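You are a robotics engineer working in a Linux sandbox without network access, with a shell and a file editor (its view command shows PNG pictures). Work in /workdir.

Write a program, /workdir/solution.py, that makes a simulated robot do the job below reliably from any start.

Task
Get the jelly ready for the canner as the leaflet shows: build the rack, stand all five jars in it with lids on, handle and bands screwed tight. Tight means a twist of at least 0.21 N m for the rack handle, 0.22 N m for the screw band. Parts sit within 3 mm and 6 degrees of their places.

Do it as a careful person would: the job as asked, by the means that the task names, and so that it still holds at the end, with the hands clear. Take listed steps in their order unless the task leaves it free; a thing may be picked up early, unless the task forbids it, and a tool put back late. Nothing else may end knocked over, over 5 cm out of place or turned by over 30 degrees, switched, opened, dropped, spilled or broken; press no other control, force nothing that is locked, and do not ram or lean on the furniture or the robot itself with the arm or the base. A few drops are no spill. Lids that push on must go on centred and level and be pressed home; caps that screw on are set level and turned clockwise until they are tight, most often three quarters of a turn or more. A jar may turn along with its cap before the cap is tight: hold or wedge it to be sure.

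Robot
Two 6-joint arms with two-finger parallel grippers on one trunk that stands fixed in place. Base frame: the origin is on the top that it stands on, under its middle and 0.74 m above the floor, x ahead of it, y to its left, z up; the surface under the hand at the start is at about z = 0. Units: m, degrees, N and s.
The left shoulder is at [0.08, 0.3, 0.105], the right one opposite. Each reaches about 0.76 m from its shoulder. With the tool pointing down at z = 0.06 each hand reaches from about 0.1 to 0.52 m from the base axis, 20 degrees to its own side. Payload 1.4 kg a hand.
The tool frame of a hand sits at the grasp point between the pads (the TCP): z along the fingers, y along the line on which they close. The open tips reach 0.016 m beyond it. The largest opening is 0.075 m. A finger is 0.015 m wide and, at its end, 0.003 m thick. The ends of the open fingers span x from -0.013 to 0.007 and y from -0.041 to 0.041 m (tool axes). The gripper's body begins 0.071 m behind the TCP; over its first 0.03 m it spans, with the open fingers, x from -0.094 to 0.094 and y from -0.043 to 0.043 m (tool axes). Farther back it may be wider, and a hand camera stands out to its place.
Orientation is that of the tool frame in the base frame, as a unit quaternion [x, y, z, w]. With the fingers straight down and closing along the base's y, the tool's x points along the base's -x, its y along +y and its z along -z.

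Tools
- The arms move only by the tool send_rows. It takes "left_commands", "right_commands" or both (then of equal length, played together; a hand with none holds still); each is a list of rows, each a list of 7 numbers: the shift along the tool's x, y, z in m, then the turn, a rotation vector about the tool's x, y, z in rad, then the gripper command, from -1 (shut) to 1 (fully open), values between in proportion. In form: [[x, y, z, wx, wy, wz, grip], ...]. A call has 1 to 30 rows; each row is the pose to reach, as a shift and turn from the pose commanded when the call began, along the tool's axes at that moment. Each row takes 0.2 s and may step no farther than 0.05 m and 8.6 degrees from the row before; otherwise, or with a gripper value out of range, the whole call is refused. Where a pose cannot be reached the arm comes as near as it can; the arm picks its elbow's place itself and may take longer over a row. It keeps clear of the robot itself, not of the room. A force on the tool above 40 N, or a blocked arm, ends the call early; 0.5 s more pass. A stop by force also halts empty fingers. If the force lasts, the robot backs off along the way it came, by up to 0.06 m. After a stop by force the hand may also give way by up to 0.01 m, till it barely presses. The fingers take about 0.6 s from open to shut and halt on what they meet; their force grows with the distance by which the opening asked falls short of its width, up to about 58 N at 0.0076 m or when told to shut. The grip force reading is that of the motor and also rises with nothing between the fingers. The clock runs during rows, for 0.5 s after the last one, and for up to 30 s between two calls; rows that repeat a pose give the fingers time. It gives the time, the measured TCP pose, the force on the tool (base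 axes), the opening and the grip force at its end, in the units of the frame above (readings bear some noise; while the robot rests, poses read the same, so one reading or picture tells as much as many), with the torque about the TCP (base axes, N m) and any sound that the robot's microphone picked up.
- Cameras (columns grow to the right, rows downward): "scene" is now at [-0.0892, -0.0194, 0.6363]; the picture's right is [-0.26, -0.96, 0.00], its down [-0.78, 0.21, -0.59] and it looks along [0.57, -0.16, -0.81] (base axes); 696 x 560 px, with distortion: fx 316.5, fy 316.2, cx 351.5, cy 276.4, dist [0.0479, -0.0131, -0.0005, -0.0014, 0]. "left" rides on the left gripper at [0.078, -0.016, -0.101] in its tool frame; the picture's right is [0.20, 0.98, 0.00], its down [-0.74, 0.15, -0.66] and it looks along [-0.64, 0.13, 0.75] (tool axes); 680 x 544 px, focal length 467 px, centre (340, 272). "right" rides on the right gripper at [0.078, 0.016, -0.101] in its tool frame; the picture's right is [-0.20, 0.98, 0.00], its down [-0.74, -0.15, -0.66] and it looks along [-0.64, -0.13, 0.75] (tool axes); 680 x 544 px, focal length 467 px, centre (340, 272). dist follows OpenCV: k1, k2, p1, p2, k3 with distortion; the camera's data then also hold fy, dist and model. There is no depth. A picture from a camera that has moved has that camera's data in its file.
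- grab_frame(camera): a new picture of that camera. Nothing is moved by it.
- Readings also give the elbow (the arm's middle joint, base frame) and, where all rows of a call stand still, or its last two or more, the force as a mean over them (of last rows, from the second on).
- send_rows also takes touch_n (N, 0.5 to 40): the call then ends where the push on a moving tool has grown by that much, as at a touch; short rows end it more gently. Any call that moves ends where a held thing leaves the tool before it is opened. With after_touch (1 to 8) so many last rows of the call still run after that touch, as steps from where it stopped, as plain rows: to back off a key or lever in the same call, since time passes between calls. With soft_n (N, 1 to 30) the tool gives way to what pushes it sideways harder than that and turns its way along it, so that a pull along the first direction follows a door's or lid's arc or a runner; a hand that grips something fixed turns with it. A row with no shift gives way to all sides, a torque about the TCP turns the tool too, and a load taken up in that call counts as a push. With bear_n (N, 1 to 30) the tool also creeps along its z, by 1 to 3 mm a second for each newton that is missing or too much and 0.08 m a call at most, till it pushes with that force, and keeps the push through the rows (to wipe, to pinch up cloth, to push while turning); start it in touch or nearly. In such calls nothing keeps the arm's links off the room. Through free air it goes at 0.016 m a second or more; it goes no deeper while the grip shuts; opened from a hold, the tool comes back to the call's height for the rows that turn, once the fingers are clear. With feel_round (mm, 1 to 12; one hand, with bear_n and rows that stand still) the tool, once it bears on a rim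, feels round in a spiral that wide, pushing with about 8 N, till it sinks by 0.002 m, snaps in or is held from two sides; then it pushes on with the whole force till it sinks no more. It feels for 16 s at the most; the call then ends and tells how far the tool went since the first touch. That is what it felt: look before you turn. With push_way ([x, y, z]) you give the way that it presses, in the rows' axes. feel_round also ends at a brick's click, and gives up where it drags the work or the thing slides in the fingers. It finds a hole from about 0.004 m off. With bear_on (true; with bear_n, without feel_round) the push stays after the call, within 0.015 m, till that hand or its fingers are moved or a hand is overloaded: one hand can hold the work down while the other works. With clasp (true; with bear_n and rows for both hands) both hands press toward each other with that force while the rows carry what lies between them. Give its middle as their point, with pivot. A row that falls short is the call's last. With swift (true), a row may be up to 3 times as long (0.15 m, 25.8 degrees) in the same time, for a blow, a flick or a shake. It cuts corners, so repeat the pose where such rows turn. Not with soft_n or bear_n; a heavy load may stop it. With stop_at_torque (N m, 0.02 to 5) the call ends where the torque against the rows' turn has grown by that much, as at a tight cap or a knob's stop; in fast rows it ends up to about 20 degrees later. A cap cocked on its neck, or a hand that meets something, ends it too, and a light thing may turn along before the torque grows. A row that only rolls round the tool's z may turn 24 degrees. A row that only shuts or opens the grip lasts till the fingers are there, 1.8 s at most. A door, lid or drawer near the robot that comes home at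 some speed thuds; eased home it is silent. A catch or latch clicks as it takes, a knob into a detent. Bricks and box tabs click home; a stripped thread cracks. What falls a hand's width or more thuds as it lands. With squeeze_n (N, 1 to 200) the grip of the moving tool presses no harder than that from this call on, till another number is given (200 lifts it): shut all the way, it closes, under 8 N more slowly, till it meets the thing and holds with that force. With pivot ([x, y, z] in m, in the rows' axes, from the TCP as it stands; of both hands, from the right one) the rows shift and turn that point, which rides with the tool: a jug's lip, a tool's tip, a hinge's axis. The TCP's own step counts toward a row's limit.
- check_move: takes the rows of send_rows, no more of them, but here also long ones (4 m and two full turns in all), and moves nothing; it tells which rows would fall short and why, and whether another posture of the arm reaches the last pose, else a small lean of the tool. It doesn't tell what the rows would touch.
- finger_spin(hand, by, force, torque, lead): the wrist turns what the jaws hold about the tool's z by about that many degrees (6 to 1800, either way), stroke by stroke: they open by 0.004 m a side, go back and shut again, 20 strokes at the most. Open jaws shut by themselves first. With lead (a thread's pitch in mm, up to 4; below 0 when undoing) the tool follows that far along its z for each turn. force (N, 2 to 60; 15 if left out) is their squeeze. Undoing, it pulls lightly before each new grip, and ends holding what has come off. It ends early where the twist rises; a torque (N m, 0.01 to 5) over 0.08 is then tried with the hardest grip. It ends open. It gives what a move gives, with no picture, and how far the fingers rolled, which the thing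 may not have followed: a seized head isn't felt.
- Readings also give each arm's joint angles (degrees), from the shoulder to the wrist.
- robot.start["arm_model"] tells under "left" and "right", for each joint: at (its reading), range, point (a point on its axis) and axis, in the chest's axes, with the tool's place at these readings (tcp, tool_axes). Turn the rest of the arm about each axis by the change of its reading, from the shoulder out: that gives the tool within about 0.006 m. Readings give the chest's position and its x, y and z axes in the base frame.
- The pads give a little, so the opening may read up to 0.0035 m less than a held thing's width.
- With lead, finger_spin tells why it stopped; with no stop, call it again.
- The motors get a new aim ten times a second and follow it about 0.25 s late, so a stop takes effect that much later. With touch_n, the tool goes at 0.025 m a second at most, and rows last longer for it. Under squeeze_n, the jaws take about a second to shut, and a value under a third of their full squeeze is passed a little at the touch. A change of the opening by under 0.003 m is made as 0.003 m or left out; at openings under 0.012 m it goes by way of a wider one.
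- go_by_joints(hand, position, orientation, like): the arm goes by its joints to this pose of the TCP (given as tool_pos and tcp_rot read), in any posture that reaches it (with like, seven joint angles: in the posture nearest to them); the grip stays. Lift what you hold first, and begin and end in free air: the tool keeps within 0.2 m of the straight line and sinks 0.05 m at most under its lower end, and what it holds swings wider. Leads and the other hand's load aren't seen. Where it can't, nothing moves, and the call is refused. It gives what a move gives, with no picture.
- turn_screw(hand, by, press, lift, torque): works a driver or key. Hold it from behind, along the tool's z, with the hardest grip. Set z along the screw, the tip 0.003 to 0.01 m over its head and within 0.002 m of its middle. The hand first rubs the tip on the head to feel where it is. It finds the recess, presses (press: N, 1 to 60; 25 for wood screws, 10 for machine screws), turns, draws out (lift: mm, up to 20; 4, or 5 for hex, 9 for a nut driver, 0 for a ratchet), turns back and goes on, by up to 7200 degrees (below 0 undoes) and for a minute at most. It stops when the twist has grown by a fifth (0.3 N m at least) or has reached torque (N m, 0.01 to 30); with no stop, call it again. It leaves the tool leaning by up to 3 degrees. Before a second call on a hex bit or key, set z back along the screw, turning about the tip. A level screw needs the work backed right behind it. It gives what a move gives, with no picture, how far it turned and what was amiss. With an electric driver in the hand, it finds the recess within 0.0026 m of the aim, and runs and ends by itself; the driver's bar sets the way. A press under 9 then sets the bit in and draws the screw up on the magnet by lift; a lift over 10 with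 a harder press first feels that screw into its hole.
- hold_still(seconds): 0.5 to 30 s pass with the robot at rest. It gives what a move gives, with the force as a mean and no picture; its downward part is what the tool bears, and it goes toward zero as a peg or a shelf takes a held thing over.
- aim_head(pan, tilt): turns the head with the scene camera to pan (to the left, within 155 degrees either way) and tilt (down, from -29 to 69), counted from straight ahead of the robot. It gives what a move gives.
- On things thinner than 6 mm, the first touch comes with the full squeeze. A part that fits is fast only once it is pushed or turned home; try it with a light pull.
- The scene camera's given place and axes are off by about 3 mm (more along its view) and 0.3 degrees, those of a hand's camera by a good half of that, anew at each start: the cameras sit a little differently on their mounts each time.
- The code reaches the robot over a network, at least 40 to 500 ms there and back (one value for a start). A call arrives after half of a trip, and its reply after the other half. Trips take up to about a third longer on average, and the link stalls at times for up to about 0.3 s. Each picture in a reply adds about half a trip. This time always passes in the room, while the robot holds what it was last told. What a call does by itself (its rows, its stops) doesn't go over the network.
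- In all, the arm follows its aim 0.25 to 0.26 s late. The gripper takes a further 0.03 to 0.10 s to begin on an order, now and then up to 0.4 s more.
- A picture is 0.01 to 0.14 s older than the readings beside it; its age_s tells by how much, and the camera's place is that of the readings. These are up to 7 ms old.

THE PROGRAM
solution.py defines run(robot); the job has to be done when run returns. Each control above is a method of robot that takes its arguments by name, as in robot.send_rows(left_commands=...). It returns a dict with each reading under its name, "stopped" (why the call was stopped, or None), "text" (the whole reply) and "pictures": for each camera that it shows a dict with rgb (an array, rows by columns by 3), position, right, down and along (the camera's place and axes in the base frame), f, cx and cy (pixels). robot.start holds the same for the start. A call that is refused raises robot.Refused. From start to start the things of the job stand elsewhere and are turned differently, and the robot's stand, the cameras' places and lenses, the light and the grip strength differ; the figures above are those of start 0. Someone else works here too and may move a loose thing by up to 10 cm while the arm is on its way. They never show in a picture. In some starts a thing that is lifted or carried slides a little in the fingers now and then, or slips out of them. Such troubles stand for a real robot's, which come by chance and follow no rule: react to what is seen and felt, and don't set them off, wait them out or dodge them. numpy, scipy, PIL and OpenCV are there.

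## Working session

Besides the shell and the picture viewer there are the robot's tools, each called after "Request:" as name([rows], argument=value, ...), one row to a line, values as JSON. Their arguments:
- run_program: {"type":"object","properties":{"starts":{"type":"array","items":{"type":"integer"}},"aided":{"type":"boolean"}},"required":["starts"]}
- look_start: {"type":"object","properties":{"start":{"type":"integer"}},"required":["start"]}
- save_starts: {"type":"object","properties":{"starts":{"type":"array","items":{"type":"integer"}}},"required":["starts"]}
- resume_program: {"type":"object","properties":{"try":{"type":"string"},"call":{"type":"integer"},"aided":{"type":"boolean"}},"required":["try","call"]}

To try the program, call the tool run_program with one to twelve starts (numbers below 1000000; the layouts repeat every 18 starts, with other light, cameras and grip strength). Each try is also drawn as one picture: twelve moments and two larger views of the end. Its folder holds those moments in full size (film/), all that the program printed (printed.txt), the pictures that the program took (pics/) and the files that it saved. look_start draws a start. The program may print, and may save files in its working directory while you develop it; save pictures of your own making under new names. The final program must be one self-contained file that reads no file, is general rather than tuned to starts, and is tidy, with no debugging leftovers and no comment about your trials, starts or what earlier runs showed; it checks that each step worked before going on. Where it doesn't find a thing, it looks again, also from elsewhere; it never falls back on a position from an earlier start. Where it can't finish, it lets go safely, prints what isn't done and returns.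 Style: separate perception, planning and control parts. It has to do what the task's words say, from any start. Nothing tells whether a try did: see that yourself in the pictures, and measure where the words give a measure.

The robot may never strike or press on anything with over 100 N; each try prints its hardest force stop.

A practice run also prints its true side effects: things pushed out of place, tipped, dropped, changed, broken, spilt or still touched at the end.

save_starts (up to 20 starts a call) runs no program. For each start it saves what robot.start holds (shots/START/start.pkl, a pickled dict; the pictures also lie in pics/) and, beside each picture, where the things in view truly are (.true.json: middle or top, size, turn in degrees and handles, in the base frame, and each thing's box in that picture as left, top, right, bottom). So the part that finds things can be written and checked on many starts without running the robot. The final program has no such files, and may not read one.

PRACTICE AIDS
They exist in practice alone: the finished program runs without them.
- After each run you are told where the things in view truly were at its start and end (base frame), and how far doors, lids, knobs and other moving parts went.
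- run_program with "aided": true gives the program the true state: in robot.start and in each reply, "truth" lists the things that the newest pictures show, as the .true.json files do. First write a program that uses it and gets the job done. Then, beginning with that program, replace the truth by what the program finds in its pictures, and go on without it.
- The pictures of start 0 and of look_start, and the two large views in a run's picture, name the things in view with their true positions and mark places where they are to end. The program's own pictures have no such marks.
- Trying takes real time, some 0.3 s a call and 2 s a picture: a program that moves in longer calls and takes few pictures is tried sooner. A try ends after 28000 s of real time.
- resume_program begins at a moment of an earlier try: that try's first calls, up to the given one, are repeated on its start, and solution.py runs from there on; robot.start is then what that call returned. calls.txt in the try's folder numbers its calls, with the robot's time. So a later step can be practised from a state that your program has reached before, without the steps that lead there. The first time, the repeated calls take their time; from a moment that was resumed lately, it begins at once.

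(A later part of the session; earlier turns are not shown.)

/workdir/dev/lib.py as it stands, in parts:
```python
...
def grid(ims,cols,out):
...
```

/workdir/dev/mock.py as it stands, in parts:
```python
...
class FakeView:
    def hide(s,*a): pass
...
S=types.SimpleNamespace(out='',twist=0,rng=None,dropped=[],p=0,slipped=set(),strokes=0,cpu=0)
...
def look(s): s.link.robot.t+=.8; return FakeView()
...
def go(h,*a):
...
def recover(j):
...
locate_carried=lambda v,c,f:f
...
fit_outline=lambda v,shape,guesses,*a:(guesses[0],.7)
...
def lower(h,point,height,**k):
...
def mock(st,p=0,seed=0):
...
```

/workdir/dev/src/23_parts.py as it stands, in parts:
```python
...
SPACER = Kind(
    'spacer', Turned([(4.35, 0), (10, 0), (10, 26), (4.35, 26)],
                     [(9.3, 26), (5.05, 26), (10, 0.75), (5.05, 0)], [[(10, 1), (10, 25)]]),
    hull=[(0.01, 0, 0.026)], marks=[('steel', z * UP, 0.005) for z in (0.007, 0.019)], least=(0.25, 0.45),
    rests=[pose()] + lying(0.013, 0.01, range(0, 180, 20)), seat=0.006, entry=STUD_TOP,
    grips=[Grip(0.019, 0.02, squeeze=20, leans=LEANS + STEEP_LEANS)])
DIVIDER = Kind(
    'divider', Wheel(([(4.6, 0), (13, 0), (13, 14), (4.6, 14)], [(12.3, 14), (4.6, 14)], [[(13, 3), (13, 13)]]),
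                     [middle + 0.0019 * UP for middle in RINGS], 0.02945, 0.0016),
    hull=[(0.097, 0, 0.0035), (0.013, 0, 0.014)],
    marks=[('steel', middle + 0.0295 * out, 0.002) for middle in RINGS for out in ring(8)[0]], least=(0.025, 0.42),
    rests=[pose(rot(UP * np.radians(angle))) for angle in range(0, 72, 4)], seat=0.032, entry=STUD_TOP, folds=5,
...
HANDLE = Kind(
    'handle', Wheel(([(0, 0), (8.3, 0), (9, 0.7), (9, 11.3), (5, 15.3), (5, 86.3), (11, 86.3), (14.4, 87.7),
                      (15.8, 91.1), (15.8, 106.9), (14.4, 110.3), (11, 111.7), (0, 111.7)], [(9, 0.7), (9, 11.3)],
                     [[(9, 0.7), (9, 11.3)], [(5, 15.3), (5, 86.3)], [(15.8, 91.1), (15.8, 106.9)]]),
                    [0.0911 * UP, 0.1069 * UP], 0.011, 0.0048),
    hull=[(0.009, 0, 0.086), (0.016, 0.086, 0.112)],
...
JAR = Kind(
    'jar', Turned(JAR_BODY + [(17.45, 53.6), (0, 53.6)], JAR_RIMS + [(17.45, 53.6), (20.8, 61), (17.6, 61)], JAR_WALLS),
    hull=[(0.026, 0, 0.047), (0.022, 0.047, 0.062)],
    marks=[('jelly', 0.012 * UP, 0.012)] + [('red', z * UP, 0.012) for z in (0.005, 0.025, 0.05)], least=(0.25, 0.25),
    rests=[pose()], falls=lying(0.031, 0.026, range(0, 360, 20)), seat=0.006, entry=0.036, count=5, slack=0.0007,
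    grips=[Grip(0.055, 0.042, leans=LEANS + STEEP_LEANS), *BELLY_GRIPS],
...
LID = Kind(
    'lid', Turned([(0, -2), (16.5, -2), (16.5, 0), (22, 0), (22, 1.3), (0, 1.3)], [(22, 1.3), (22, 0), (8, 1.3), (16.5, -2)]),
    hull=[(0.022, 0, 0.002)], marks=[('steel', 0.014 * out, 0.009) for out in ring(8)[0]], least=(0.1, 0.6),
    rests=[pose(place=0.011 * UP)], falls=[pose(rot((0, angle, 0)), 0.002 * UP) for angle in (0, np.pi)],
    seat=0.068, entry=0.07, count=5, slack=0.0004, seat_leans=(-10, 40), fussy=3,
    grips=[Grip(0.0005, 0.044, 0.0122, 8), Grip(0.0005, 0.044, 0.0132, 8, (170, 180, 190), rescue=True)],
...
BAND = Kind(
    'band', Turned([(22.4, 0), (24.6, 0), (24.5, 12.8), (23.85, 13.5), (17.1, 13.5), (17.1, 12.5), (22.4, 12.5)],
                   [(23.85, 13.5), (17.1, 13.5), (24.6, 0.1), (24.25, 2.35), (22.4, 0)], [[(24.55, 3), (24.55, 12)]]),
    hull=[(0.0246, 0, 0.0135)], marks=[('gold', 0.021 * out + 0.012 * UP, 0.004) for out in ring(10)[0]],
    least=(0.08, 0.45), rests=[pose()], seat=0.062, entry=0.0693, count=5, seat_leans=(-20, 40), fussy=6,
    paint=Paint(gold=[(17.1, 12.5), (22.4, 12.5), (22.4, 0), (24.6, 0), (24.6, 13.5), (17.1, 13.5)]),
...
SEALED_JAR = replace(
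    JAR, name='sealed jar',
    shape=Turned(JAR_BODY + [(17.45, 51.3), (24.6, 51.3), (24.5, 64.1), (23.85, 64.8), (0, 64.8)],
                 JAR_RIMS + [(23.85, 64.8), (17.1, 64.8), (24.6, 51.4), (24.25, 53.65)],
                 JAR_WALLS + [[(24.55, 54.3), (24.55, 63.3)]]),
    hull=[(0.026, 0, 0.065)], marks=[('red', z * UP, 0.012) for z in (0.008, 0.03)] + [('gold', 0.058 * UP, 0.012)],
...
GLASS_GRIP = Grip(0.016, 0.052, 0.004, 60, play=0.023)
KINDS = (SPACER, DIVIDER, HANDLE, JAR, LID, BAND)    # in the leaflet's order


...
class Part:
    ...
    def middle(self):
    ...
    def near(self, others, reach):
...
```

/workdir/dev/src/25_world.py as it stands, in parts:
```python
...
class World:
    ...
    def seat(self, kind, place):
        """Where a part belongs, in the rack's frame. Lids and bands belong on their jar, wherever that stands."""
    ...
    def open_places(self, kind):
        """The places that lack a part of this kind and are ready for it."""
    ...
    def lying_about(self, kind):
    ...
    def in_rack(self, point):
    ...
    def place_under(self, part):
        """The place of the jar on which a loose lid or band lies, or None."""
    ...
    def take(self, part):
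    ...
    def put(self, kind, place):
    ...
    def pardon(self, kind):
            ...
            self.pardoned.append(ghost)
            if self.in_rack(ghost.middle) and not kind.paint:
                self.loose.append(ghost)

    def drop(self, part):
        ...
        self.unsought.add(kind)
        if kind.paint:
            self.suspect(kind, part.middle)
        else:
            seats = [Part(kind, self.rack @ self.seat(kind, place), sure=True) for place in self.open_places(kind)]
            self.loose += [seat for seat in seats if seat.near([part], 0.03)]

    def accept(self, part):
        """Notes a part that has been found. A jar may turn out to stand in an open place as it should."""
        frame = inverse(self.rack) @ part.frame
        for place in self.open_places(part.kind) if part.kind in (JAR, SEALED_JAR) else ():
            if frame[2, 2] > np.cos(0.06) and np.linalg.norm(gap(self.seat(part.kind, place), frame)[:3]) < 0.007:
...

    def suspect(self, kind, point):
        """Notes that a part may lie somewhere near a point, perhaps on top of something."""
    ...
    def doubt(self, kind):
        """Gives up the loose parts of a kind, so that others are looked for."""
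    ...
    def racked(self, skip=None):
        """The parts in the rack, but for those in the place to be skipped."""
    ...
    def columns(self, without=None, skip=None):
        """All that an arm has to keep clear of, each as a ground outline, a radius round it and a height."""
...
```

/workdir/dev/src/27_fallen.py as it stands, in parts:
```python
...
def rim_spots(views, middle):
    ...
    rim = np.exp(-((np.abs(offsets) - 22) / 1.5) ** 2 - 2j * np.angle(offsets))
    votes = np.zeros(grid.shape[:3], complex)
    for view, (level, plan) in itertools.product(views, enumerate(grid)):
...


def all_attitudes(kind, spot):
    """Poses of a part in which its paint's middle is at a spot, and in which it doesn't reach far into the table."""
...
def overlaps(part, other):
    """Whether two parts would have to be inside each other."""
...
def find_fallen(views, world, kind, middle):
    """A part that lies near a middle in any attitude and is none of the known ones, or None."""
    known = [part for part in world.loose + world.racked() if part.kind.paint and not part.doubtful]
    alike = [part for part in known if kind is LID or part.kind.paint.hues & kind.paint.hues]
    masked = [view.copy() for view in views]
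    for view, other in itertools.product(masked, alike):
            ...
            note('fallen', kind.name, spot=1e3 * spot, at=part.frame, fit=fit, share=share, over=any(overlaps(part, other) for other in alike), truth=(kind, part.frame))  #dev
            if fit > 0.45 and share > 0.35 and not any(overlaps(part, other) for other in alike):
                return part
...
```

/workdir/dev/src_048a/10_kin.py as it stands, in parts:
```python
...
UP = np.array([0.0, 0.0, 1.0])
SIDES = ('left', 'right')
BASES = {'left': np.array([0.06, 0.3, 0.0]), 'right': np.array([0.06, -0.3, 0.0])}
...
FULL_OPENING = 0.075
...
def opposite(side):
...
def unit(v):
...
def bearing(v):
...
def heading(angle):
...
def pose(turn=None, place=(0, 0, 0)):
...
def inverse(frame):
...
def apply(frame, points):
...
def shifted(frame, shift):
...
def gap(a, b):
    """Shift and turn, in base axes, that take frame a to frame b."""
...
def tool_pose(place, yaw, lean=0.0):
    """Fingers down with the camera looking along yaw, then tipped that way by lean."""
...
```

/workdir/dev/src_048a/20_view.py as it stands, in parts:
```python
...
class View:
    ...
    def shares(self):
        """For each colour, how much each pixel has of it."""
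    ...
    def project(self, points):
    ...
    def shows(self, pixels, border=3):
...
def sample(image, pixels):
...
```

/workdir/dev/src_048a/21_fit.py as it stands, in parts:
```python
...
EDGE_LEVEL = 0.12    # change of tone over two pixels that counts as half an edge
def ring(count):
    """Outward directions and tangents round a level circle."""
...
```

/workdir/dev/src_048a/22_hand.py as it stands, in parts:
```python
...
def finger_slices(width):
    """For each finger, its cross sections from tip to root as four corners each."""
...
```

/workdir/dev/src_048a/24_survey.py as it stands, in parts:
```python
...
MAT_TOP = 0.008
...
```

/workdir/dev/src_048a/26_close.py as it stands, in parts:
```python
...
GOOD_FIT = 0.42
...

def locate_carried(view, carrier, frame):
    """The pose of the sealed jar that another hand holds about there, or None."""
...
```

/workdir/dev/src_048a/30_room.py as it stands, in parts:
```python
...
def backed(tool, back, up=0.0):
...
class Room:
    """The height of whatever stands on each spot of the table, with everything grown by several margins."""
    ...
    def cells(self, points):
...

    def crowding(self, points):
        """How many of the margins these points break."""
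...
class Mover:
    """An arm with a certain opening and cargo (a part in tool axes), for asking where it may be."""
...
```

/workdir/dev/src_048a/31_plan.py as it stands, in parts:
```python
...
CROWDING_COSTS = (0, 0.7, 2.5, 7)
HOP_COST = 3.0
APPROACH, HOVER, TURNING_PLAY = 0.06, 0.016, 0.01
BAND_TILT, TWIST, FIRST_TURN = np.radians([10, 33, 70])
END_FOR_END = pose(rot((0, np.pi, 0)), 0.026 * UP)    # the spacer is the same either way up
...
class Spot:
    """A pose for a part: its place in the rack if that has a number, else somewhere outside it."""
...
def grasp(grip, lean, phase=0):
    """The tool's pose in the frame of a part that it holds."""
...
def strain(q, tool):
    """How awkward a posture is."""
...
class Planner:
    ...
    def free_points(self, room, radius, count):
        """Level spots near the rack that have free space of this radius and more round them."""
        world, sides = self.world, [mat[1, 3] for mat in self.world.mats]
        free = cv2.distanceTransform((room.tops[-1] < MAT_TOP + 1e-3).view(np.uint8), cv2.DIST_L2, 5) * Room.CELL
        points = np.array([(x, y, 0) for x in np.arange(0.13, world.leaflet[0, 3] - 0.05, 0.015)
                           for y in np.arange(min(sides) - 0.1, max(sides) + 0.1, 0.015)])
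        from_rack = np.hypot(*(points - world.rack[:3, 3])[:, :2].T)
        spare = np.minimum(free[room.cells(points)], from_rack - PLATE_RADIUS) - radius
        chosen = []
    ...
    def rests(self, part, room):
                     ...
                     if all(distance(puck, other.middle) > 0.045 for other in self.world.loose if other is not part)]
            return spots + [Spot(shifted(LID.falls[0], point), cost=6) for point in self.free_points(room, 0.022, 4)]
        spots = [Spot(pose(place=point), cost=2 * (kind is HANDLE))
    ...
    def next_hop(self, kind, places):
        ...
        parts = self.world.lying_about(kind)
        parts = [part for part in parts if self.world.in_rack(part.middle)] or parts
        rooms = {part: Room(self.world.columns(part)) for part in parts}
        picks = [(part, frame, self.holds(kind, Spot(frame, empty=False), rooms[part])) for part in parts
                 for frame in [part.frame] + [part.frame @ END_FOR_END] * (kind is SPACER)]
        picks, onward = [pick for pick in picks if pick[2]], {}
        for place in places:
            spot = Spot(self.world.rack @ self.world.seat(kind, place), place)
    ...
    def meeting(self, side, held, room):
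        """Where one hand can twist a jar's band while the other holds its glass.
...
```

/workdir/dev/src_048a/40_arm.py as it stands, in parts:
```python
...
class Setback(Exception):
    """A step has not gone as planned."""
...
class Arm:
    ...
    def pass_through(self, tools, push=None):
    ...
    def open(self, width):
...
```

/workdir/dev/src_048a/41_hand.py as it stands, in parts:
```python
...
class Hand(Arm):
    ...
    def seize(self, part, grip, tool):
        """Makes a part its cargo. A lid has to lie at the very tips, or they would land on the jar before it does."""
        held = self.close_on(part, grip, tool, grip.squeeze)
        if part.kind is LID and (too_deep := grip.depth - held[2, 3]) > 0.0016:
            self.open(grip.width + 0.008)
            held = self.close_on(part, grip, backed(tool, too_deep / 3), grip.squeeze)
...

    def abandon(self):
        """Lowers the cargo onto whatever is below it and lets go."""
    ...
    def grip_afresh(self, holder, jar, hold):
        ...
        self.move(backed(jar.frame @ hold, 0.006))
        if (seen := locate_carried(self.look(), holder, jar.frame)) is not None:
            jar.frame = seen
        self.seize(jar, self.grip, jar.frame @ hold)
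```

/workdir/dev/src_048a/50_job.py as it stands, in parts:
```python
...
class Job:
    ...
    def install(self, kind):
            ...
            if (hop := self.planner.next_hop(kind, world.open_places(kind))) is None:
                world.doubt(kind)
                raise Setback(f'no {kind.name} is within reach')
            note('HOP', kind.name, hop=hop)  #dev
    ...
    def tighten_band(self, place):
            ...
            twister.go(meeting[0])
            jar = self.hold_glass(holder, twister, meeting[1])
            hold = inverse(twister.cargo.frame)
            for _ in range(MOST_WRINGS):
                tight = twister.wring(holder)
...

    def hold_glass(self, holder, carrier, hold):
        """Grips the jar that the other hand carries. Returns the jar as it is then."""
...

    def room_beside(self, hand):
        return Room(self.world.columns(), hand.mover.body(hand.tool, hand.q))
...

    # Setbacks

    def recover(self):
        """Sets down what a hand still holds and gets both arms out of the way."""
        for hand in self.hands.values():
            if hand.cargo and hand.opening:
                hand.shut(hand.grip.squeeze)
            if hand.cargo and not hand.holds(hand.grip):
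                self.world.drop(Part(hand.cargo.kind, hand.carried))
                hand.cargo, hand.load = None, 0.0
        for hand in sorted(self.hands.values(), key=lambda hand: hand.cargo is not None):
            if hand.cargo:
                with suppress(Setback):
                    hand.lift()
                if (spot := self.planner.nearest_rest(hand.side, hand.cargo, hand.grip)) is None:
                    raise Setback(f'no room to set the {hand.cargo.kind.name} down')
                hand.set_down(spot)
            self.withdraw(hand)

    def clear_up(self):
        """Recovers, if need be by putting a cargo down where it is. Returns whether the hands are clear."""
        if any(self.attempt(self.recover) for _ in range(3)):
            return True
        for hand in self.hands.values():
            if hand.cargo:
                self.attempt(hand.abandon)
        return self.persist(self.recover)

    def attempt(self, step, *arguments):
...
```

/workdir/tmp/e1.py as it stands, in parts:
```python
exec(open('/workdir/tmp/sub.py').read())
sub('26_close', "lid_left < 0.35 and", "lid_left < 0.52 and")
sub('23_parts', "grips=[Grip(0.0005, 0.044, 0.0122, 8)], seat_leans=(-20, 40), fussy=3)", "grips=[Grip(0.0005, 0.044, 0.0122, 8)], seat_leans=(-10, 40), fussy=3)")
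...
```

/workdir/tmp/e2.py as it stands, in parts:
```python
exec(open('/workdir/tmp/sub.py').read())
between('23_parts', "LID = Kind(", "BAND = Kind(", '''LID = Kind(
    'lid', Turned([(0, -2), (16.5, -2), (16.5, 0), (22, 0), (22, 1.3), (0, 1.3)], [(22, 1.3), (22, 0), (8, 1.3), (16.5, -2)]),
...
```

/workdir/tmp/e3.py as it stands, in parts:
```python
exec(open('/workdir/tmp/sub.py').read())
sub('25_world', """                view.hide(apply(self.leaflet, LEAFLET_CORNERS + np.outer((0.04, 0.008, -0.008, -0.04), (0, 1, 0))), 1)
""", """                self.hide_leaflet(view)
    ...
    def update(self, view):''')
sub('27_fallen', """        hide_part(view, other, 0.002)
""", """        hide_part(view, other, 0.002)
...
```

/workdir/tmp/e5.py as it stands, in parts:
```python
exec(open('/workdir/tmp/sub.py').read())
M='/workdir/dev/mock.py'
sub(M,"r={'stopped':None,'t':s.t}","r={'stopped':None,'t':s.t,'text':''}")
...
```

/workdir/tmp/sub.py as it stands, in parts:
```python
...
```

```bash
cd /workdir && cat dev/src/22_hand.py && sed -n '/^def tool_pose/,/^$/p' dev/src/10_kin.py && cat dev/build.sh && cat dev/mock.py
```

```text
# ---------------------------------------------------------------------------
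# Perception: the hand in its own camera
# ---------------------------------------------------------------------------

# The hand's build in tool axes, in mm. A finger's y counts outward from its pad.
FINGER_EDGE = np.array([(9.8, 30.7, -50.7), (6, 7.4, -12.1), (5.8, 2.6, 15.8), (5.3, 0, 15.4),
                        (-5.4, 0.1, 15.4), (-17.9, 0.1, 1.5), (-49.2, 2.2, -33.2)]) / 1000
FINGER_LEVELS = np.array([(15.5, -5.5, 5.7, 2.6), (1.5, -18, 6, 6.5), (-12, -30, 6.3, 10.5), (-33, -50, 7, 17),
                          (-45, -68, 7, 21), (-50, -91, 7, 23), (-66, -91, 7, 23)]) / 1000    # z, x from, x to, thickness
PALM = np.array([(x, y, z) for x in (-94, 6) for y in (-43, 43) for z in (-62, -86)]) / 1000


def finger_slices(width):
    """For each finger, its cross sections from tip to root as four corners each."""
    return np.array([[[(x, sign * (width / 2 + y), z) for x, y in ((low, 0), (high, 0), (high, thick), (low, thick))]
                      for z, low, high, thick in FINGER_LEVELS] for sign in (-1, 1)])


def hide_hand(view, tool, width):
    for finger in finger_slices(width):
        for piece in zip(finger, finger[1:]):
            view.hide(apply(tool, np.vstack(piece)))
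    view.hide(apply(tool, PALM * (1, 1.8, 1)))


def find_mount(side, views):
    """Where a hand's camera truly sits, from the open fingers in pictures with differing backgrounds."""
    mount = camera_mount(side)
    view = views[0].copy()
    view.frame, view.hidden = mount, np.zeros_like(view.hidden)
    view.slopes = np.median([other.slopes for other in views], 0)
    guesses = [pose(place=mount[:3, 2] * depth) for depth in (-0.004, 0, 0.004)]
    fingers = [(FINGER_EDGE + (0, FULL_OPENING / 2, 0)) * (1, sign, 1) for sign in (-1, 1)]
    edges = Lines(edge for corners in fingers for edge in zip(corners, corners[1:], (12, 14, 3, 6, 10, 12)))
    frame, fit = fit_outline(view, edges, guesses, np.full(6, 0.003), 0.005)
    return inverse(frame) @ mount if fit > 0.55 else None


def tool_pose(place, yaw, lean=0.0):
    """Fingers down with the camera looking along yaw, then tipped that way by lean."""
    return pose(rot((0, 0, yaw)) @ rot((0, -lean, 0)) @ TOOL_DOWN, place)

#!/bin/bash
# build.sh [final | extra.py]
cd /workdir/dev
if [ "$1" = final ]; then cat src/*.py | grep -v '#dev$' > ../solution.py; else cat src/*.py watch.py $1 > ../solution.py; fi
python3 -m py_compile ../solution.py && python3 -m pyflakes ../solution.py 2>/dev/null | head -20
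"""Control-flow test: an ideal robot, perception stubbed by the planner's own world."""
import sys; __name__='x'; sys.modules['x']=sys.modules['__main__']; exec(open('/workdir/dev/sv1.py').read())
import traceback
def build(st):
    w,d,v=surveyed(st); w.rack=pose(rot(UP*np.radians([t for t in LAY[st] if 'plate' in t['name']][0]['yaw']+90)),w.rack[:3,3]*(1,1,0))
    for kind in (SPACER,BAND,LID):
        for t in LAY[st]:
            if NM[kind.name] in t['name']:
                c=np.array(t['centre']); 
                if kind is SPACER:
                    w.loose=[p for p in w.loose if p.kind is not SPACER]
                    w.loose.append(Part(kind,shifted(pose() if t['tilt']<45 else lying(.013,.01,[t['yaw']+90])[0],c*(1,1,0)+w.ground(c)*UP)))
                elif all(distance(c,p.middle)>.03 for p in w.loose if p.kind is kind) and sum(p.kind is kind for p in w.loose)<5: w.loose.append(Part(kind,pose(place=c*(1,1,0)+w.ground(c,.02)*UP)))
    for p in w.loose:
        if p.kind is LID: p.frame=pose(place=p.frame[:3,3]*(1,1,0)+.019*UP)
        elif p.upright and abs(w.inside_mat(p.frame[:3,3]))>.03 and p.kind is not SPACER: p.frame=pose(rot(UP*bearing(p.frame[:3,0])),p.frame[:3,3]*(1,1,0)+w.ground(p.frame[:3,3])*UP)
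    return w
STAND_TILT*=0; FRICTION*=0; FLEX*=0; BACKLASH*=0; STIFFNESS*=1e6
class Robot:
    class Refused(Exception): pass
    def __init__(s):
        s.q={side:np.radians([0,25,-14.5,-10.3,0,0]) for side in SIDES}; s.t=0; s.start=s.reply(); s.start['head pan, tilt']=(0,50); s.grip={side:1 for side in SIDES}
    def reply(s):
        r={'stopped':None,'t':s.t,'text':''}
        for side,q in s.q.items():
            T=forward(side,q); a=np.degrees(q*((-1,1,1,1,-1,-1) if side=='left' else 1))+(0,0,90,90,90,0)
            r.update({side+'_joint angles':np.insert(a,2,0),side+'_tool_pos':T[:3,3],side+'_tcp_rot':Rotation.from_matrix(T[:3,:3]).as_quat(),side+'_gripper_width':(getattr(s,'grip',{}).get(side,1)+1)/2*.075 or .04,side+'_wrist_force':(0,0,0),side+'_torque':(0,0,0)})
        return r
    def send_rows(s,left_commands=None,right_commands=None,**k):
        side,rows=('left',left_commands) if left_commands else ('right',right_commands)
        assert 1<=len(rows)<=30; last=np.eye(4)
        for row in rows:
            F=nudge(np.array(row)); g=gap(last,F); assert np.linalg.norm(g[:3])<=.05 and np.linalg.norm(g[3:])<=np.radians(8.6); last=F
        q=solve_joints(side,forward(side,s.q[side])@last); assert q is not None
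        s.q[side]=q; s.grip[side]=rows[-1][6]; s.t+=.2*len(rows)+.9; return s.reply()
    def go_by_joints(s,**k): s.t+=1; return s.reply()
    def aim_head(s,**k): s.t+=1; return s.reply()
class FakeView:
    def hide(s,*a): pass
    eye=np.zeros(3)
S=types.SimpleNamespace(out='',twist=0,rng=None,dropped=[],p=0,slipped=set(),strokes=0,cpu=0)
def note(*words,**kw):
    if words[0]=='HOP':
        v=kw['hop']; S.out+=' %s:%s%d%s(%.0f)'%(words[1][:2],v.side[0]+'s'*v.part.kind.grips.index(v.grip),v.lean,'>' if v.spot.place is not None else '^' if v.spot.frame[2,2]>.7 else '_',v.cost)
    if words[0]=='TURNING': S.out+='[%s%.0f]'%(words[1][0],kw['deg'])
    if words[0]=='LIFT': S.out+='{%s%d}'%(words[1][0],kw['lean'])
    if words[0]=='SETBACK': S.out+=' !!'+words[1]+' @'+'<'.join(f.name for f in traceback.extract_tb(sys.exc_info()[2])[::-1][:4])+'!!'
    if words[0]=='stroke': S.strokes+=1
def look(s): s.link.robot.t+=.8; return FakeView()
Hand.look=look; Job.head_view=lambda s,*a: FakeView(); Job.find_table=lambda s:None; Job.calibrate=lambda s:None
World.follow_plate=lambda s,v:None
def update(w,v):
    for p in S.dropped: p.doubtful=bool(p.kind.paint) and not p.upright
    w.loose+=S.dropped; S.dropped=[]
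real_update=World.update
def holds(h,grip): return h.side not in S.slipped
Hand.holds=holds
_go=Hand.go
def go(h,*a):
    _go(h,*a)
    if h.cargo and h.side not in S.slipped and S.rng.random()<S.p:
        w=h.world; k=h.cargo.kind; rests=list(k.rests)+list(k.falls); room=Room(w.columns())
        pts=S.job.planner.free_points(room,max(k.hull[0][0],.03),14); pt=pts[S.rng.integers(len(pts))]
        R=rests[S.rng.integers(len(rests))] if k is not LID else k.falls[0]
        S.slipped.add(h.side)
        if any(distance((w.rack@w.seat(k,p))[:3,3],h.carried[:3,3])<.03 for p in w.open_places(k)): 
            S.out+=' <dropin %s>'%k.name
            if k.paint: S.dropped.append(Part(k,min((w.rack@w.seat(k,p) for p in w.open_places(k)),key=lambda f:distance(f[:3,3],h.carried[:3,3]))))
            return
        S.dropped.append(Part(k,shifted(R,pt))); S.out+=' <drop %s %s>'%(k.name,'up' if R[2,2]>.7 else 'flip' if R[2,2]<-.7 else 'lie')
Hand.go=go
_rec=Job.recover
def recover(j):
    try: _rec(j)
    finally: S.slipped-={s for s in SIDES if j.hands[s].cargo is None}
Job.recover=recover
locate=lambda v,w,p,s:p.frame
locate_in_hand=lambda v,t,c,g:c.frame
locate_rack=lambda v,w,wide=False:w.rack
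locate_carried=lambda v,c,f:f
def locate_racked(v,w,shape,frame,place):
    return frame
fit_outline=lambda v,shape,guesses,*a:(guesses[0],.7)
hangs_on=lambda *a:True
shows_jelly=lambda *a:False
def find_fallen(views,w,kind,middle):
    S.out+=' exam%d'%len(views)
    for p in S.dropped:
        if p.kind is kind and distance(p.middle,middle)<.15: S.dropped.remove(p); p.sure=True; return p
    for p in w.loose:
        if p.kind is kind and p.doubtful and distance(p.middle,middle)<.01 and abs(p.frame[2,3]-.02)>1e-6: return Part(kind,p.frame,True)
def twist_about(h,frame):
    f=sys._getframe(1).f_code.co_name
    if f=='stroke': return .5*(h.world.handle_turn>np.radians(1400) and (HANDLE,0) not in h.world.tight)
    if f=='wring' or f=='<listcomp>': S.twist+=.1; return S.twist
    return 0
Arm.twist_about=twist_about
_route=Mover.route
def route(m,a,b,room):
    t=time.time(); r=_route(m,a,b,room)
    if time.time()-t>8: S.out+='(slow %.0fs)'%(time.time()-t)
    if r: S.len+=sum(span(a,b) for a,b in zip(r,r[1:])); S.legs+=len(r)-1; S.n+=1; S.cpu+=time.time()-t; S.worst=max(S.worst,len(r)-1)
    if r is None:
        S.nr=getattr(S,'nr',0)+1; h=S.job.hands[m.side]
        pickle.dump((m.side,a,b,room.tops,None if room.bodies is None else room.bodies.data,h.grip.width if h.cargo else h.opening,h.cargo and (h.cargo.kind.name,h.cargo.frame)),open(f'/workdir/tmp/nr_{S.st}_{S.nr}.pkl','wb')); S.out+=f'(nr_{S.st}_{S.nr})'
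    return r
Mover.route=route
_lower=Arm.lower
def lower(h,point,height,**k):
    f=sys._getframe(1).f_code.co_name
    return _lower(h,point,height+(.008 if f=='set_down' else .008 if h.cargo.kind is HANDLE else .004 if h.cargo.kind is LID else 0),**k)
Arm.lower=lower
def mock(st,p=0,seed=0):
    robot=Robot(); job=Job(robot); World.update=real_update; w=build(st); World.update=update; job.world.__dict__.update(w.__dict__); S.job=job; S.st=st; S.nr=0; S.len=S.legs=S.n=S.cpu=S.worst=0
    for k in (LID,BAND,JAR):
        while job.world.missing(k): job.world.loose.append(Part(k,shifted(k.rests[0],job.planner.free_points(Room(job.world.columns()),.03,9)[-1])))
    S.out=''; S.rng=np.random.default_rng(seed+st); S.p=p; S.dropped=[]; S.slipped=set(); t=time.time()
    try: job.attempt(job.work); job.finish()
    except Exception: traceback.print_exc()
    print(st,S.out,'| sim %.0f cpu %.0f routes %d legs %d worst %d len %.1f cpu %.0f'%(robot.t,time.time()-t,S.n,S.legs,S.worst,S.len,S.cpu),flush=True)
if len(sys.argv)>2:
    for st in map(int,sys.argv[2:]): mock(st,float(sys.argv[1]))
```

```bash
cd /workdir && cat > tmp/e4.py <<'EOF'
exec(open('/workdir/tmp/sub.py').read())
# finder
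between('27_fallen', "    votes = np.zeros(grid.shape[:3], complex)", "def all_attitudes(", '''    votes, grey = np.zeros(grid.shape[:3], complex), np.zeros(grid.shape[:3])
    for view, (level, plan) in itertools.product(views, enumerate(grid)):
        pixels = view.project(plan)
        down, right = np.gradient(np.log(sample(view.rgb, pixels) + np.float32(30)), axis=(0, 1))
        slopes, shown = np.sum((right + 1j * down) ** 2, -1), view.shows(pixels)
        votes[level] += shown * slopes / (np.abs(slopes) + (EDGE_LEVEL / 2) ** 2)
        grey[level] += shown * (sample(view.shares['steel'], pixels) - 0.5)
    score = fftconvolve(votes, rim[None], 'same').real * (gaussian_filter(grey, (0, 8, 8)) > 0.1)
    peaks = (score == maximum_filter(score, (11, 21, 21))) & (score > max(60, 0.4 * score.max()))
    note('rims', scores=np.sort(score[peaks])[::-1][:5] if peaks.any() else np.zeros(1))  #dev
    return grid[peaks][np.argsort(-score[peaks])[:5]]


''')
sub('27_fallen', """    known = [part for part in world.loose + world.racked() if part.kind.paint and not part.doubtful]
    alike = [part for part in known if kind is LID or part.kind.paint.hues & kind.paint.hues]
""", """    known = [part for part in world.loose + world.racked() if (part.kind.paint or kind is LID) and not part.doubtful]
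    alike = [part for part in known if kind is LID or part.kind.paint.hues & kind.paint.hues]
""")
sub('27_fallen', "            if fit > 0.45 and share > 0.35 and not any(overlaps(part, other) for other in alike):",
 "            convincing = fit * share > 0.52 if kind is LID else fit > 0.45 and share > 0.35\n            if convincing and not any(overlaps(part, other) for other in alike if other.kind is not DIVIDER):")
# world
between('25_world', "        if kind.paint:\n            self.suspect(kind, part.middle)", "    def accept(", '''        seats = [Part(kind, self.rack @ self.seat(kind, place), sure=True) for place in self.open_places(kind)]
        if kind in UNSEEN_IN_RACK and (seats := [seat for seat in seats if seat.near([part], 0.03)]):
            self.loose += seats
        elif kind.paint:
            self.suspect(kind, part.middle)

''')
sub('25_world', "if self.in_rack(ghost.middle) and not kind.paint:", "if self.in_rack(ghost.middle) and kind in UNSEEN_IN_RACK and not ghost.doubtful:")
sub('23_parts', "KINDS = (SPACER, DIVIDER, HANDLE, JAR, LID, BAND)    # in the leaflet's order\n", """PASSING_GRIP = replace(LID.grips[0], depth=0.008)    # by which a hand takes a lid over from the other
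KINDS = (SPACER, DIVIDER, HANDLE, JAR, LID, BAND)    # in the leaflet's order
UNSEEN_IN_RACK = (SPACER, DIVIDER, LID)              # that show in their place only from close by
""")
between('26_close', "def locate_carried(", None, '''def locate_carried(view, carrier, part):
    """The pose of a part that another hand holds about where it is thought to, or else that very pose."""
    for finger in finger_slices(carrier.width):
        view.hide(apply(carrier.tool, finger[:3].reshape(-1, 3)), 6)
    found, fit = fit_outline(view, part.kind.shape, [part.frame], (0.004, 0.004, 0.004, 0.02, 0.02, 0.02), 0.012)
    note('carried', fit=fit, moved=gap(part.frame, found))  #dev
    return found if fit > GOOD_FIT else part.frame


''')
sub('41_hand', """        if (seen := locate_carried(self.look(), holder, jar.frame)) is not None:
            jar.frame = seen
""", """        jar.frame = locate_carried(self.look(), holder, jar)
""")
# room
sub('30_room', "    def crowding(self, points):", '''    def clearance(self, points, level):
        """How far each point is from anything that stands higher than this level."""
        free = cv2.distanceTransform((self.tops[-1] < level + 1e-3).view(np.uint8), cv2.DIST_L2, 5)
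        return free[self.cells(points)] * self.CELL

    def crowding(self, points):''')
# plan
sub('31_plan', "        free = cv2.distanceTransform((room.tops[-1] < MAT_TOP + 1e-3).view(np.uint8), cv2.DIST_L2, 5) * Room.CELL\n", "")
sub('31_plan', "np.minimum(free[room.cells(points)], from_rack", "np.minimum(room.clearance(points, MAT_TOP), from_rack")
sub('31_plan', "            return spots + [Spot(shifted(LID.falls[0], point), cost=6) for point in self.free_points(room, 0.022, 4)]",
 "            points = self.free_points(room, 0.022, 4)\n            return spots + [Spot(shifted(rest, point), cost=6) for point in points for rest in LID.falls]")
sub('31_plan', """        parts = [part for part in parts if self.world.in_rack(part.middle)] or parts
""", "")
sub('31_plan', """        picks, onward = [pick for pick in picks if pick[2]], {}
""", """        picks, onward = [pick for pick in picks if pick[2] and (kind is not LID or pick[1][2, 2] > 0)], {}
        picks = [pick for pick in picks if self.world.in_rack(pick[0].middle)] or picks
""")
sub('31_plan', "APPROACH, HOVER, TURNING_PLAY = 0.06, 0.016, 0.01\n", "APPROACH, HOVER, TURNING_PLAY, DRAG_OPENING = 0.06, 0.016, 0.01, 0.013\n")
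open('/workdir/dev/src/31_plan.py','a').write('''
    def best_pick(self, part):
        """The arm, grip and tool pose that are best for taking a part up, wherever it goes then, or None."""
        holds = self.holds(part.kind, Spot(part.frame, empty=False), Room(self.world.columns(part)))
        options = [(cost, side, grip, tool) for (side, grip, *_), (cost, tool) in holds.items()]
        return min(options, key=first)[1:] if options else None

    def passing(self, side, lid):
        """Where a hand can hold out its lid so that the other, which faces it, grips it crosswise.

        Returns the first one's pose and the other's in the lid's frame, or None."""
        giver, taker = Mover(self.models[side], FULL_OPENING, lid), Mover(self.models[opposite(side)], FULL_OPENING)
        room, hold, options = Room(self.world.columns()), inverse(lid.frame), []
        for x, z, yaw, spin, half in itertools.product((0.22, 0.28, 0.34), (0.2, 0.27), (65, 90, 115), range(0, 360, 30), (0, 180)):
            turn = Rotation.from_euler('ZYZ', (-np.sign(BASES[side][1]) * yaw, 90, spin), degrees=True).as_matrix()
            frame, other = pose(turn, (x, 0, z)), grasp(PASSING_GRIP, 0, np.degrees(bearing(hold[:3, 1])) + half)
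            poses = [(mover, backed(frame @ tool, back)) for mover, tool in ((giver, hold), (taker, other))
                     for back in (0, APPROACH)]
            states = [(*mover.crowding(tool, room, 0.1), tool) for mover, tool in poses]
            if not any(map(first, states)):
                options.append((sum(strain(q, tool) for _, q, tool in states), frame @ hold, other))
        return min(options, key=first)[1:] if options else None

    def drag(self, lid):
        """The arm, the pose with its fingertips on a lid and the shift that draws that into the open, or None."""
        room, ground, options = Room(self.world.columns(lid)), self.world.ground(lid.middle), []
        shifts = np.vstack([ring(16)[0] * length for length in (0.05, 0.08)])
        free = room.clearance(lid.middle + np.linspace(0, 1, 9)[:, None, None] * shifts, ground)
        gains = (np.minimum(free[-1], 0.05) - free[0]) * (free.min(0) > np.minimum(free[0], 0.022) - 0.003)
        for k, side, lean in itertools.product(np.argsort(-gains)[:3], SIDES, range(-45, 46, 15)):
            mover = Mover(self.models[side], DRAG_OPENING, looking=True)
            for yaw in np.radians(range(0, 360, 20)) if gains[k] > 0.01 else ():
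                tool = backed(tool_pose(lid.middle + 0.009 * unit(shifts[k]), yaw, np.radians(lean)), FINGERTIP[2])
                passed = [backed(tool, APPROACH), backed(tool, 0, 0.008), backed(shifted(tool, shifts[k]), 0, 0.008)]
                states = [mover.crowding(end, room, 0.05) for end in passed]
                if (worst := max(map(first, states))) < len(CROWDING_COSTS):
                    cost = CROWDING_COSTS[worst] + strain(states[1][1], tool) + np.radians(lean) ** 2 - 60 * gains[k]
                    options.append((cost, side, tool, shifts[k]))
        return min(options, key=first)[1:] if options else None
''')
sub('22_hand', "PALM = np", "FINGERTIP = np.array([0, 0, 0.0155])\nPALM = np")
# hand
sub('41_hand', '''they would land on the jar before it does."""
''', '''they would land on the jar before it does."""
        if part.kind is LID and part.frame[2, 3] < self.world.ground(part.middle) + 0.006:
            tool = backed(tool, 0, -0.002)
''')
sub('41_hand', "    def abandon(self):", '''    def drag(self, lid, tool, shift):
        """Sets the fingertips on a lid that lies flat, and draws it along."""
        self.opening = DRAG_OPENING
        self.go(backed(tool, APPROACH))
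        self.move(backed(tool, 0, 0.012), 0.01)
        ground = self.world.ground(lid.middle + shift)
        drop = self.lower(FINGERTIP, self.world.ground(lid.middle)) - ground - 0.005
        note('on lid', tip=1e3 * apply(self.tool, FINGERTIP), force=self.force, truth=(LID, lid.frame))  #dev
        start = self.tool
        self.pass_through([shifted(start, part * (shift - max(drop, 0) * UP)) for part in np.linspace(0, 1, 16)], -3 * UP)
        lid.frame = shifted(LID.falls[int(lid.frame[2, 2] < 0)], (lid.middle + shift) * (1, 1, 0) + ground * UP)
        note('dragged', tip=1e3 * apply(self.tool, FINGERTIP), force=self.force)  #dev
        self.move(backed(self.tool, 0, 0.02))

    def abandon(self):''')
# job
sub('50_job', """                world.doubt(kind)
""", """                if kind is LID and any(map(self.rescue, world.lying_about(LID))):
                    continue
                world.doubt(kind)
""")
sub('50_job', "            jar = self.hold_glass(holder, twister, meeting[1])\n            hold = inverse(twister.cargo.frame)\n",
 "            self.join(holder, twister, GLASS_GRIP, meeting[1])\n            jar, hold = Part(SEALED_JAR, twister.carried), inverse(twister.cargo.frame)\n")
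between('50_job', "    def hold_glass(", "    def room_beside(", '''    def join(self, hand, carrier, grip, hold):
        """Grips what the other hand carries, with this pose in its frame. Returns the part in tool axes."""
        carrier.see_cargo()
        part, hand.opening = Part(carrier.cargo.kind, carrier.carried), grip.opening
        hand.go(backed(part.frame @ hold, APPROACH), self.room_beside(carrier))
        part.frame = locate_carried(hand.look(), carrier, part)
        hand.move(backed(part.frame @ hold, APPROACH / 2))
        part.frame = locate_carried(hand.look(), carrier, part)
        return Part(part.kind, hand.close_on(part, grip, part.frame @ hold, grip.squeeze))

''')
sub('50_job', "    # Setbacks\n\n", '''    # Setbacks

    def rescue(self, lid):
        """Turns a fallen lid the right way up, or draws it to where it can be gripped. Returns whether it has."""
        if lid.frame[2, 2] < 0 and (pick := self.planner.best_pick(lid)):
            self.turn_over(lid, *pick)
        elif lid.middle[2] < 0.03 and (drag := self.planner.drag(lid)):
            note('DRAG', drag[0], tool=drag[1], shift=1e3 * drag[2], truth=(LID, lid.frame))  #dev
            self.use(drag[0]).drag(lid, *drag[1:])
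            self.park_both()
        else:
            return False
        return True

    def turn_over(self, lid, side, grip, tool):
        """Takes a lid up by its underside and passes it to the other hand, which sets it down."""
        giver, taker = self.use(side), self.hands[opposite(side)]
        note('TURN OVER', side, at=lid.frame, truth=(LID, lid.frame))  #dev
        giver.take(lid, grip, tool)
        giver.lift()
        if (passing := self.planner.passing(side, giver.cargo)) is None:
            raise Setback('the hands find no place to meet')
        giver.go(passing[0])
        taker.cargo, taker.grip = self.join(taker, giver, PASSING_GRIP, passing[1]), PASSING_GRIP
        giver.let_go()
        self.recover()

''')
sub('/workdir/dev/mock.py', "World.follow_plate=", "World.follow_shifts=")
sub('/workdir/dev/mock.py', "locate_carried=lambda v,c,f:f", "locate_carried=lambda v,c,p:p.frame\nHand.better_entry=lambda h,e:None")
sub('/workdir/dev/mock.py', "h.cargo.kind is HANDLE else .004 if h.cargo.kind is LID else 0),**k)", "h.cargo and h.cargo.kind is HANDLE else .004 if not h.cargo or h.cargo.kind is LID else 0),**k)")
EOF
python3 tmp/e4.py && dev/build.sh && python3 dev/lint.py && python3 tmp/fl.py 047:140:146:152 047:134:125:131 047:134:113:120:250:480 047:134:466:473 047:134:474:480 047:140:138:145:300:-100 2>&1 | grep -v -i warn
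```

```text
unused globals []
unused local outline {'eye'}
long lines [645, 661, 794, 859, 956, 1062, 1134, 1199, 1411, 1479, 1544, 1579, 1889, 1897, 1949, 1969, 2076, 2561, 2656, 2739, 3194, 3200, 3203, 3205, 3206, 3207, 3208, 3209, 3212, 3218, 3219, 3234, 3235, 3246]
  ret = um.true_divide(
047:140:146:152 7
   rims [578.]
   spot [265. -89.   7.] mid [265. -90.  10.] t1 fit 0.73 share 0.97  [[-1.0, -0.0, -2.0, 0]]
   -> True 7s
047:134:125:131 7
   rims [206. 161. 158. 158. 157.]
   spot [277. 211.   3.] mid [278. 212.   4.] t49 fit 0.41 share 0.65  [[80.0, -17.0, 64.0, 0]]
   spot [308. 184.   3.] mid [306. 186.   2.] t9 fit 0.37 share 0.96  [[52.0, 9.0, 66.0, 0]]
   spot [347. 172.   3.] mid [351. 172.   7.] t32 fit 0.40 share 0.71 OVER [[7.0, 23.0, 61.0, 0]]
   spot [264. 261.   7.] mid [264. 261.   7.] t28 fit 0.32 share 0.90  [[94.0, -66.0, 61.0, 0]]
   spot [285. 313.   3.] mid [284. 310.  13.] t128 fit 0.45 share 0.56 OVER [[87.0, 10.0, 55.0, 0]]
   -> False 24s
047:134:113:120:250:480 8
   rims [241. 109. 104.]
   spot [253. 472.   7.] mid [253. 472.  16.] t156 fit 0.62 share 0.95  [[-5.0, 5.0, 2.0, 158]]
   -> True 6s
047:134:466:473 8
   rims [144. 121. 113. 109.  99.]
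   spot [446. 299.   3.] mid [440. 303.  16.] t20 fit 0.82 share 0.94  [[2.0, 2.0, -9.0, 20]]
   -> True 6s
047:134:474:480 7
   rims [112. 104.  92.  88.  78.]
   spot [268. 230.   3.] mid [269. 226.  10.] t58 fit 0.41 share 0.80 OVER [[26.0, 78.0, 57.0, 0]]
   spot [308. 184.   3.] mid [304. 188.   2.] t1 fit 0.48 share 0.91  [[55.0, 7.0, 65.0, 0]]
   spot [264. 261.   7.] mid [263. 256.   9.] t174 fit 0.36 share 0.88  [[32.0, 48.0, 58.0, 0]]
   spot [361. 338.   7.] mid [362. 335.  15.] t119 fit 0.61 share 0.79 OVER [[9.0, -15.0, 52.0, 0]]
   spot [296. 193.  35.] mid [292. 193.  34.] t36 fit 0.52 share 0.68 OVER [[67.0, 2.0, 33.0, 0]]
   -> False 20s
047:140:138:145:300:-100 8
   rims [195. 188. 177. 118. 114.]
   spot [ 299. -189.    3.] mid [ 304. -190.    5.] t9 fit 0.38 share 0.88  [[-40.0, 100.0, 3.0, 0]]
   spot [ 315. -197.    3.] mid [ 319. -197.    4.] t14 fit 0.39 share 0.82  [[-55.0, 107.0, 4.0, 0]]
   spot [265. -90.   7.] mid [266. -89.   5.] t2 fit 0.85 share 0.97  [[-2.0, -1.0, 3.0, 0]]
   -> True 14s
```

```bash
cd /workdir && python3 - <<'EOF'
exec(open('/workdir/tmp/sub.py').read())
M='/workdir/dev/mock.py'
sub(M,"    if h.cargo and h.side not in S.slipped and S.rng.random()<S.p:\n", '''    if os.environ.get('LIDS') and h.cargo and h.cargo.kind is LID and h.side not in S.slipped and sys._getframe(1).f_code.co_name=='aim_at' and S.rng.random()<.5:
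        w=h.world; S.slipped.add(h.side); h.move(backed(h.tool,0,.01)); r=S.rng.choice([.085,.095,.127,.14,.17]); a=(S.rng.integers(5)+.5)*.4*np.pi+(r>.12)*S.rng.uniform(-.6,.6)
        pt=apply(w.rack,r*heading(a)); pt[2]=.006 if r<.1 else w.ground(pt); R=LID.falls[S.rng.integers(2)]
        if r>.12 and Room(w.columns()).clearance(pt,MAT_TOP)<.02: pt=apply(w.rack,.095*heading(.2*np.pi))+.006*UP
        S.dropped.append(Part(LID,shifted(R,pt))); S.out+=' <drop lid r%.0f b%.0f %s>'%(r*1e3,np.degrees(bearing(pt-w.rack[:3,3])),'up' if R[2,2]>.7 else 'flip'); S.fake=True
    if h.cargo and h.side not in S.slipped and S.rng.random()<S.p:
''')
sub(M,"    if words[0]=='TURNING':","    if words[0] in ('DRAG','TURN OVER'): S.out+=' '+words[0]+words[1][0]\n    if words[0]=='TURNING':")
sub(M,"locate=lambda v,w,p,s:p.frame","locate=lambda v,w,p,s:None if p.kind is LID and S.dropped and w.place_under(p) is not None else p.frame")
sub(M,"    try: job.attempt(job.work); job.finish()","""    if os.environ.get('LIDS'):
        w=job.world; w.loose=[p for p in w.loose if p.kind in (LID,BAND)]
        for k in (SPACER,DIVIDER,HANDLE): w.put(k,0)
        w.tight.add((HANDLE,0)); [w.put(JAR,k) for k in range(5)]; job.steps_left=lambda: [(job.install,LID)]*bool(w.open_places(LID))
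    try: job.attempt(job.work); job.finish()""")
EOF
(LIDS=1 timeout 550 python3 dev/mock.py 0 0 2 4 7 > tmp/m1.txt 2>&1 &  LIDS=1 timeout 550 python3 dev/mock.py 0 1 3 5 8 > tmp/m2.txt 2>&1; wait); cat tmp/m1.txt tmp/m2.txt | grep -v ^Setback | cut -c1-1200
```

```text
Not done: 5 band(s) not in the rack.
0  li:r0>(0) li:r10>(0) <drop lid r85 b134 flip> !!the lid has slipped @see_cargo<aim_at<offer<put_in!! li:r0>(3) !!the lid is not where it was @take<install<attempt!! li:r-10>(2) li:r30>(3) li:l30>(4) !!no lid is within reach @install<attempt!! exam6 li:r0>(6) | sim 453 cpu 12 routes 62 legs 76 worst 3 len 29.0 cpu 5
Not done: 5 band(s) not in the rack.
2  li:r10>(0) <drop lid r85 b-164 up> !!the lid has slipped @see_cargo<aim_at<offer<put_in!! li:r0>(3) !!the lid is not where it was @take<install<attempt!! li:l-10>(1) li:l-10>(2) <drop lid r85 b52 up> !!the lid has slipped @see_cargo<aim_at<offer<put_in!! li:r-10>(4) !!the lid is not where it was @take<install<attempt!! li:r20>(2) li:l-10>(3) <drop lid r140 b-80 flip> !!the lid has slipped @see_cargo<aim_at<offer<put_in!! li:r10>(4) !!the lid is not where it was @take<install<attempt!! TURN OVERr li:r0>(2) !!no lid is within reach @install<attempt!! exam7 li:r0>(5) <drop lid r127 b-163 up> !!the lid has slipped @see_cargo<aim_at<offer<put_in!! li:r20>(6) !!the lid is not where it was @take<install<attempt!! li:l20>(6) !!the lid is not where it was @take<install<attempt!! li:r10>(5) !!the lid is not where it was @take<install<attempt!! !!no lid is within reach @install<attempt!! exam7 li:r-10>(6) exam7 li:r20>(8) | sim 1206 cpu 34 routes 180 legs 211 worst 3 len 86.5 cpu 13
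Not done: 5 band(s) not in the rack.
4  li:r10>(0) li:l-10>(1) li:r-10>(2) li:r30>(3) li:l0^(3) li:r10>(0) | sim 256 cpu 6 routes 23 legs 35 worst 3 len 12.4 cpu 3
Not done: 5 band(s) not in the rack.
7  li:r0>(0) li:r10>(1) li:r-10>(1) <drop lid r95 b159 up> !!the lid has slipped @see_cargo<aim_at<offer<put_in!! li:r0>(3) !!the lid is not where it was @take<install<attempt!! li:r30>(3) li:r30>(4) <drop lid r170 b-74 up> !!the lid has slipped @see_cargo<aim_at<offer<put_in!! li:r0>(4) !!the lid is not where it was @take<install<attempt!! li:r10>(3) <drop lid r127 b19 flip> !!the lid has slipped @see_cargo<aim_at<offer<put_in!! li:r-10>(5) !!the lid is not where it was @take<install<attempt!! TURN OVERr li:r30>(5) !!no lid is within reach @install<attempt!! exam6 li:r20>(6) <drop lid r170 b128 flip> !!the lid has slipped @see_cargo<aim_at<offer<put_in!! li:r10>(7) !!the lid is not where it was @take<install<attempt!! li:r0>(7) !!the lid is not where it was @take<install<attempt!! li:r-10>(6) !!the lid is not where it was @take<install<attempt!! !!no lid is within reach @install<attempt!! TURN OVERr li:l0^(6) li:r10>(3) | sim 950 cpu 26 routes 115 legs 144 worst 4 len 64.0 cpu 10
Not done: 5 band(s) not in the rack.
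1  li:l0>(0) li:l0>(0) <drop lid r170 b-120 flip> !!the lid has slipped @see_cargo<aim_at<offer<put_in!! li:l10>(3) !!the lid is not where it was @take<install<attempt!! li:l-10>(0) li:l-10>(1) li:l-10>(2) TURN OVERl li:l0>(2) <drop lid r127 b-60 up> !!the lid has slipped @see_cargo<aim_at<offer<put_in!! li:l-10>(6) !!the lid is not where it was @take<install<attempt!! li:l10>(4) <drop lid r170 b-35 up> !!the lid has slipped @see_cargo<aim_at<offer<put_in!! li:l20>(6) !!the lid is not where it was @take<install<attempt!! !!no lid is within reach @install<attempt!! exam7 li:l-10>(7) <drop lid r140 b142 up> !!the lid has slipped @see_cargo<aim_at<offer<put_in!! li:l20>(8) !!the lid is not where it was @take<install<attempt!! li:l10>(8) !!the lid is not where it was @take<install<attempt!! li:l-10>(9) !!the lid is not where it was @take<install<attempt!! !!no lid is within reach @install<attempt!! li:l0>(4) | sim 802 cpu 25 routes 106 legs 135 worst 4 len 55.3 cpu 8
Not done: 1 lid(s) not in the rack; 5 band(s) not in the rack.
3  li:l0>(0) <drop lid r85 b101 flip> !!the lid has slipped @see_cargo<aim_at<offer<put_in!! li:l10>(3) !!the lid is not where it was @take<install<attempt!! li:l-10>(1) <drop lid r127 b100 up> !!the lid has slipped @see_cargo<aim_at<offer<put_in!! li:l0>(2) !!the lid is not where it was @take<install<attempt!! li:l10>(2) <drop lid r140 b-142 up> !!the lid has slipped @see_cargo<aim_at<offer<put_in!! li:l20>(5) !!the lid is not where it was @take<install<attempt!! li:l-10>(2) li:l-10>(3) li:l0>(3) li:l0>(10) !!no lid is within reach @install<attempt!! exam7 li:l-10>(3) <drop lid r95 b-43 up> !!the lid has slipped @see_cargo<aim_at<offer<put_in!! li:l0>(5) !!the lid is not where it was @take<install<attempt!! li:l20>(6) !!the lid is not where it was @take<install<attempt!!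 li:l30>(6) !!the lid is not where it was @take<install<attempt!! !!no lid is within reach @install<attempt!! | sim 682 cpu 19 routes 96 legs 121 worst 4 len 47.5 cpu 7
Not done: 5 band(s) not in the rack.
5  li:l0>(0) li:l0>(0) li:l0>(0) <drop lid r95 b114 up> !!the lid has slipped @see_cargo<aim_at<offer<put_in!! li:l10>(3) !!the lid is not where it was @take<install<attempt!! li:l-10>(1) <drop lid r85 b42 flip> !!the lid has slipped @see_cargo<aim_at<offer<put_in!! li:l10>(4) !!the lid is not where it was @take<install<attempt!! li:l0>(2) <drop lid r95 b-174 up> !!the lid has slipped @see_cargo<aim_at<offer<put_in!! li:l20>(4) !!the lid is not where it was @take<install<attempt!! DRAGl li:l0>(4) DRAGr li:l0>(3) <drop lid r170 b-132 flip> !!the lid has slipped @see_cargo<aim_at<offer<put_in!! li:l-10>(5) !!the lid is not where it was @take<install<attempt!! TURN OVERl li:l0>(5) !!no lid is within reach @install<attempt!! exam7 li:l20>(6) | sim 839 cpu 21 routes 104 legs 134 worst 3 len 56.9 cpu 9
Not done: 3 lid(s) not in the rack; 5 band(s) not in the rack.
8  li:l0>(0) <drop lid r95 b-39 flip> !!the lid has slipped @see_cargo<aim_at<offer<put_in!! li:l10>(3) !!the lid is not where it was @take<install<attempt!! li:l-10>(1) li:l-10>(1) <drop lid r140 b78 up> !!the lid has slipped @see_cargo<aim_at<offer<put_in!! li:l0>(4) !!the lid is not where it was @take<install<attempt!! li:l-10>(3) <drop lid r170 b88 up> !!the lid has slipped @see_cargo<aim_at<offer<put_in!! li:l10>(4) !!the lid is not where it was @take<install<attempt!! li:l30>(3) <drop lid r85 b-39 flip> !!the lid has slipped @see_cargo<aim_at<offer<put_in!! li:l0>(5) !!the lid is not where it was @take<install<attempt!! li:l0>(4) <drop lid r127 b-176 up> !!the lid has slipped @see_cargo<aim_at<offer<put_in!!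 li:l10>(5) !!the lid is not where it was @take<install<attempt!! li:l-10>(6) li:l20>(6) <drop lid r140 b-72 up> !!the lid has slipped @see_cargo<aim_at<offer<put_in!! li:l10>(6) !!the lid is not where it was @take<install<attempt!! li:l-10>(6) <drop lid r127 b98 flip> !!the lid has slipped @see_cargo<aim_at<offer<put_in!! li:l-10>(7) !!the lid is not where it was @take<install<attempt!! TURN OVERl !!no room to set the lid down @recover<recover<turn_over<rescue!! !!no room
```

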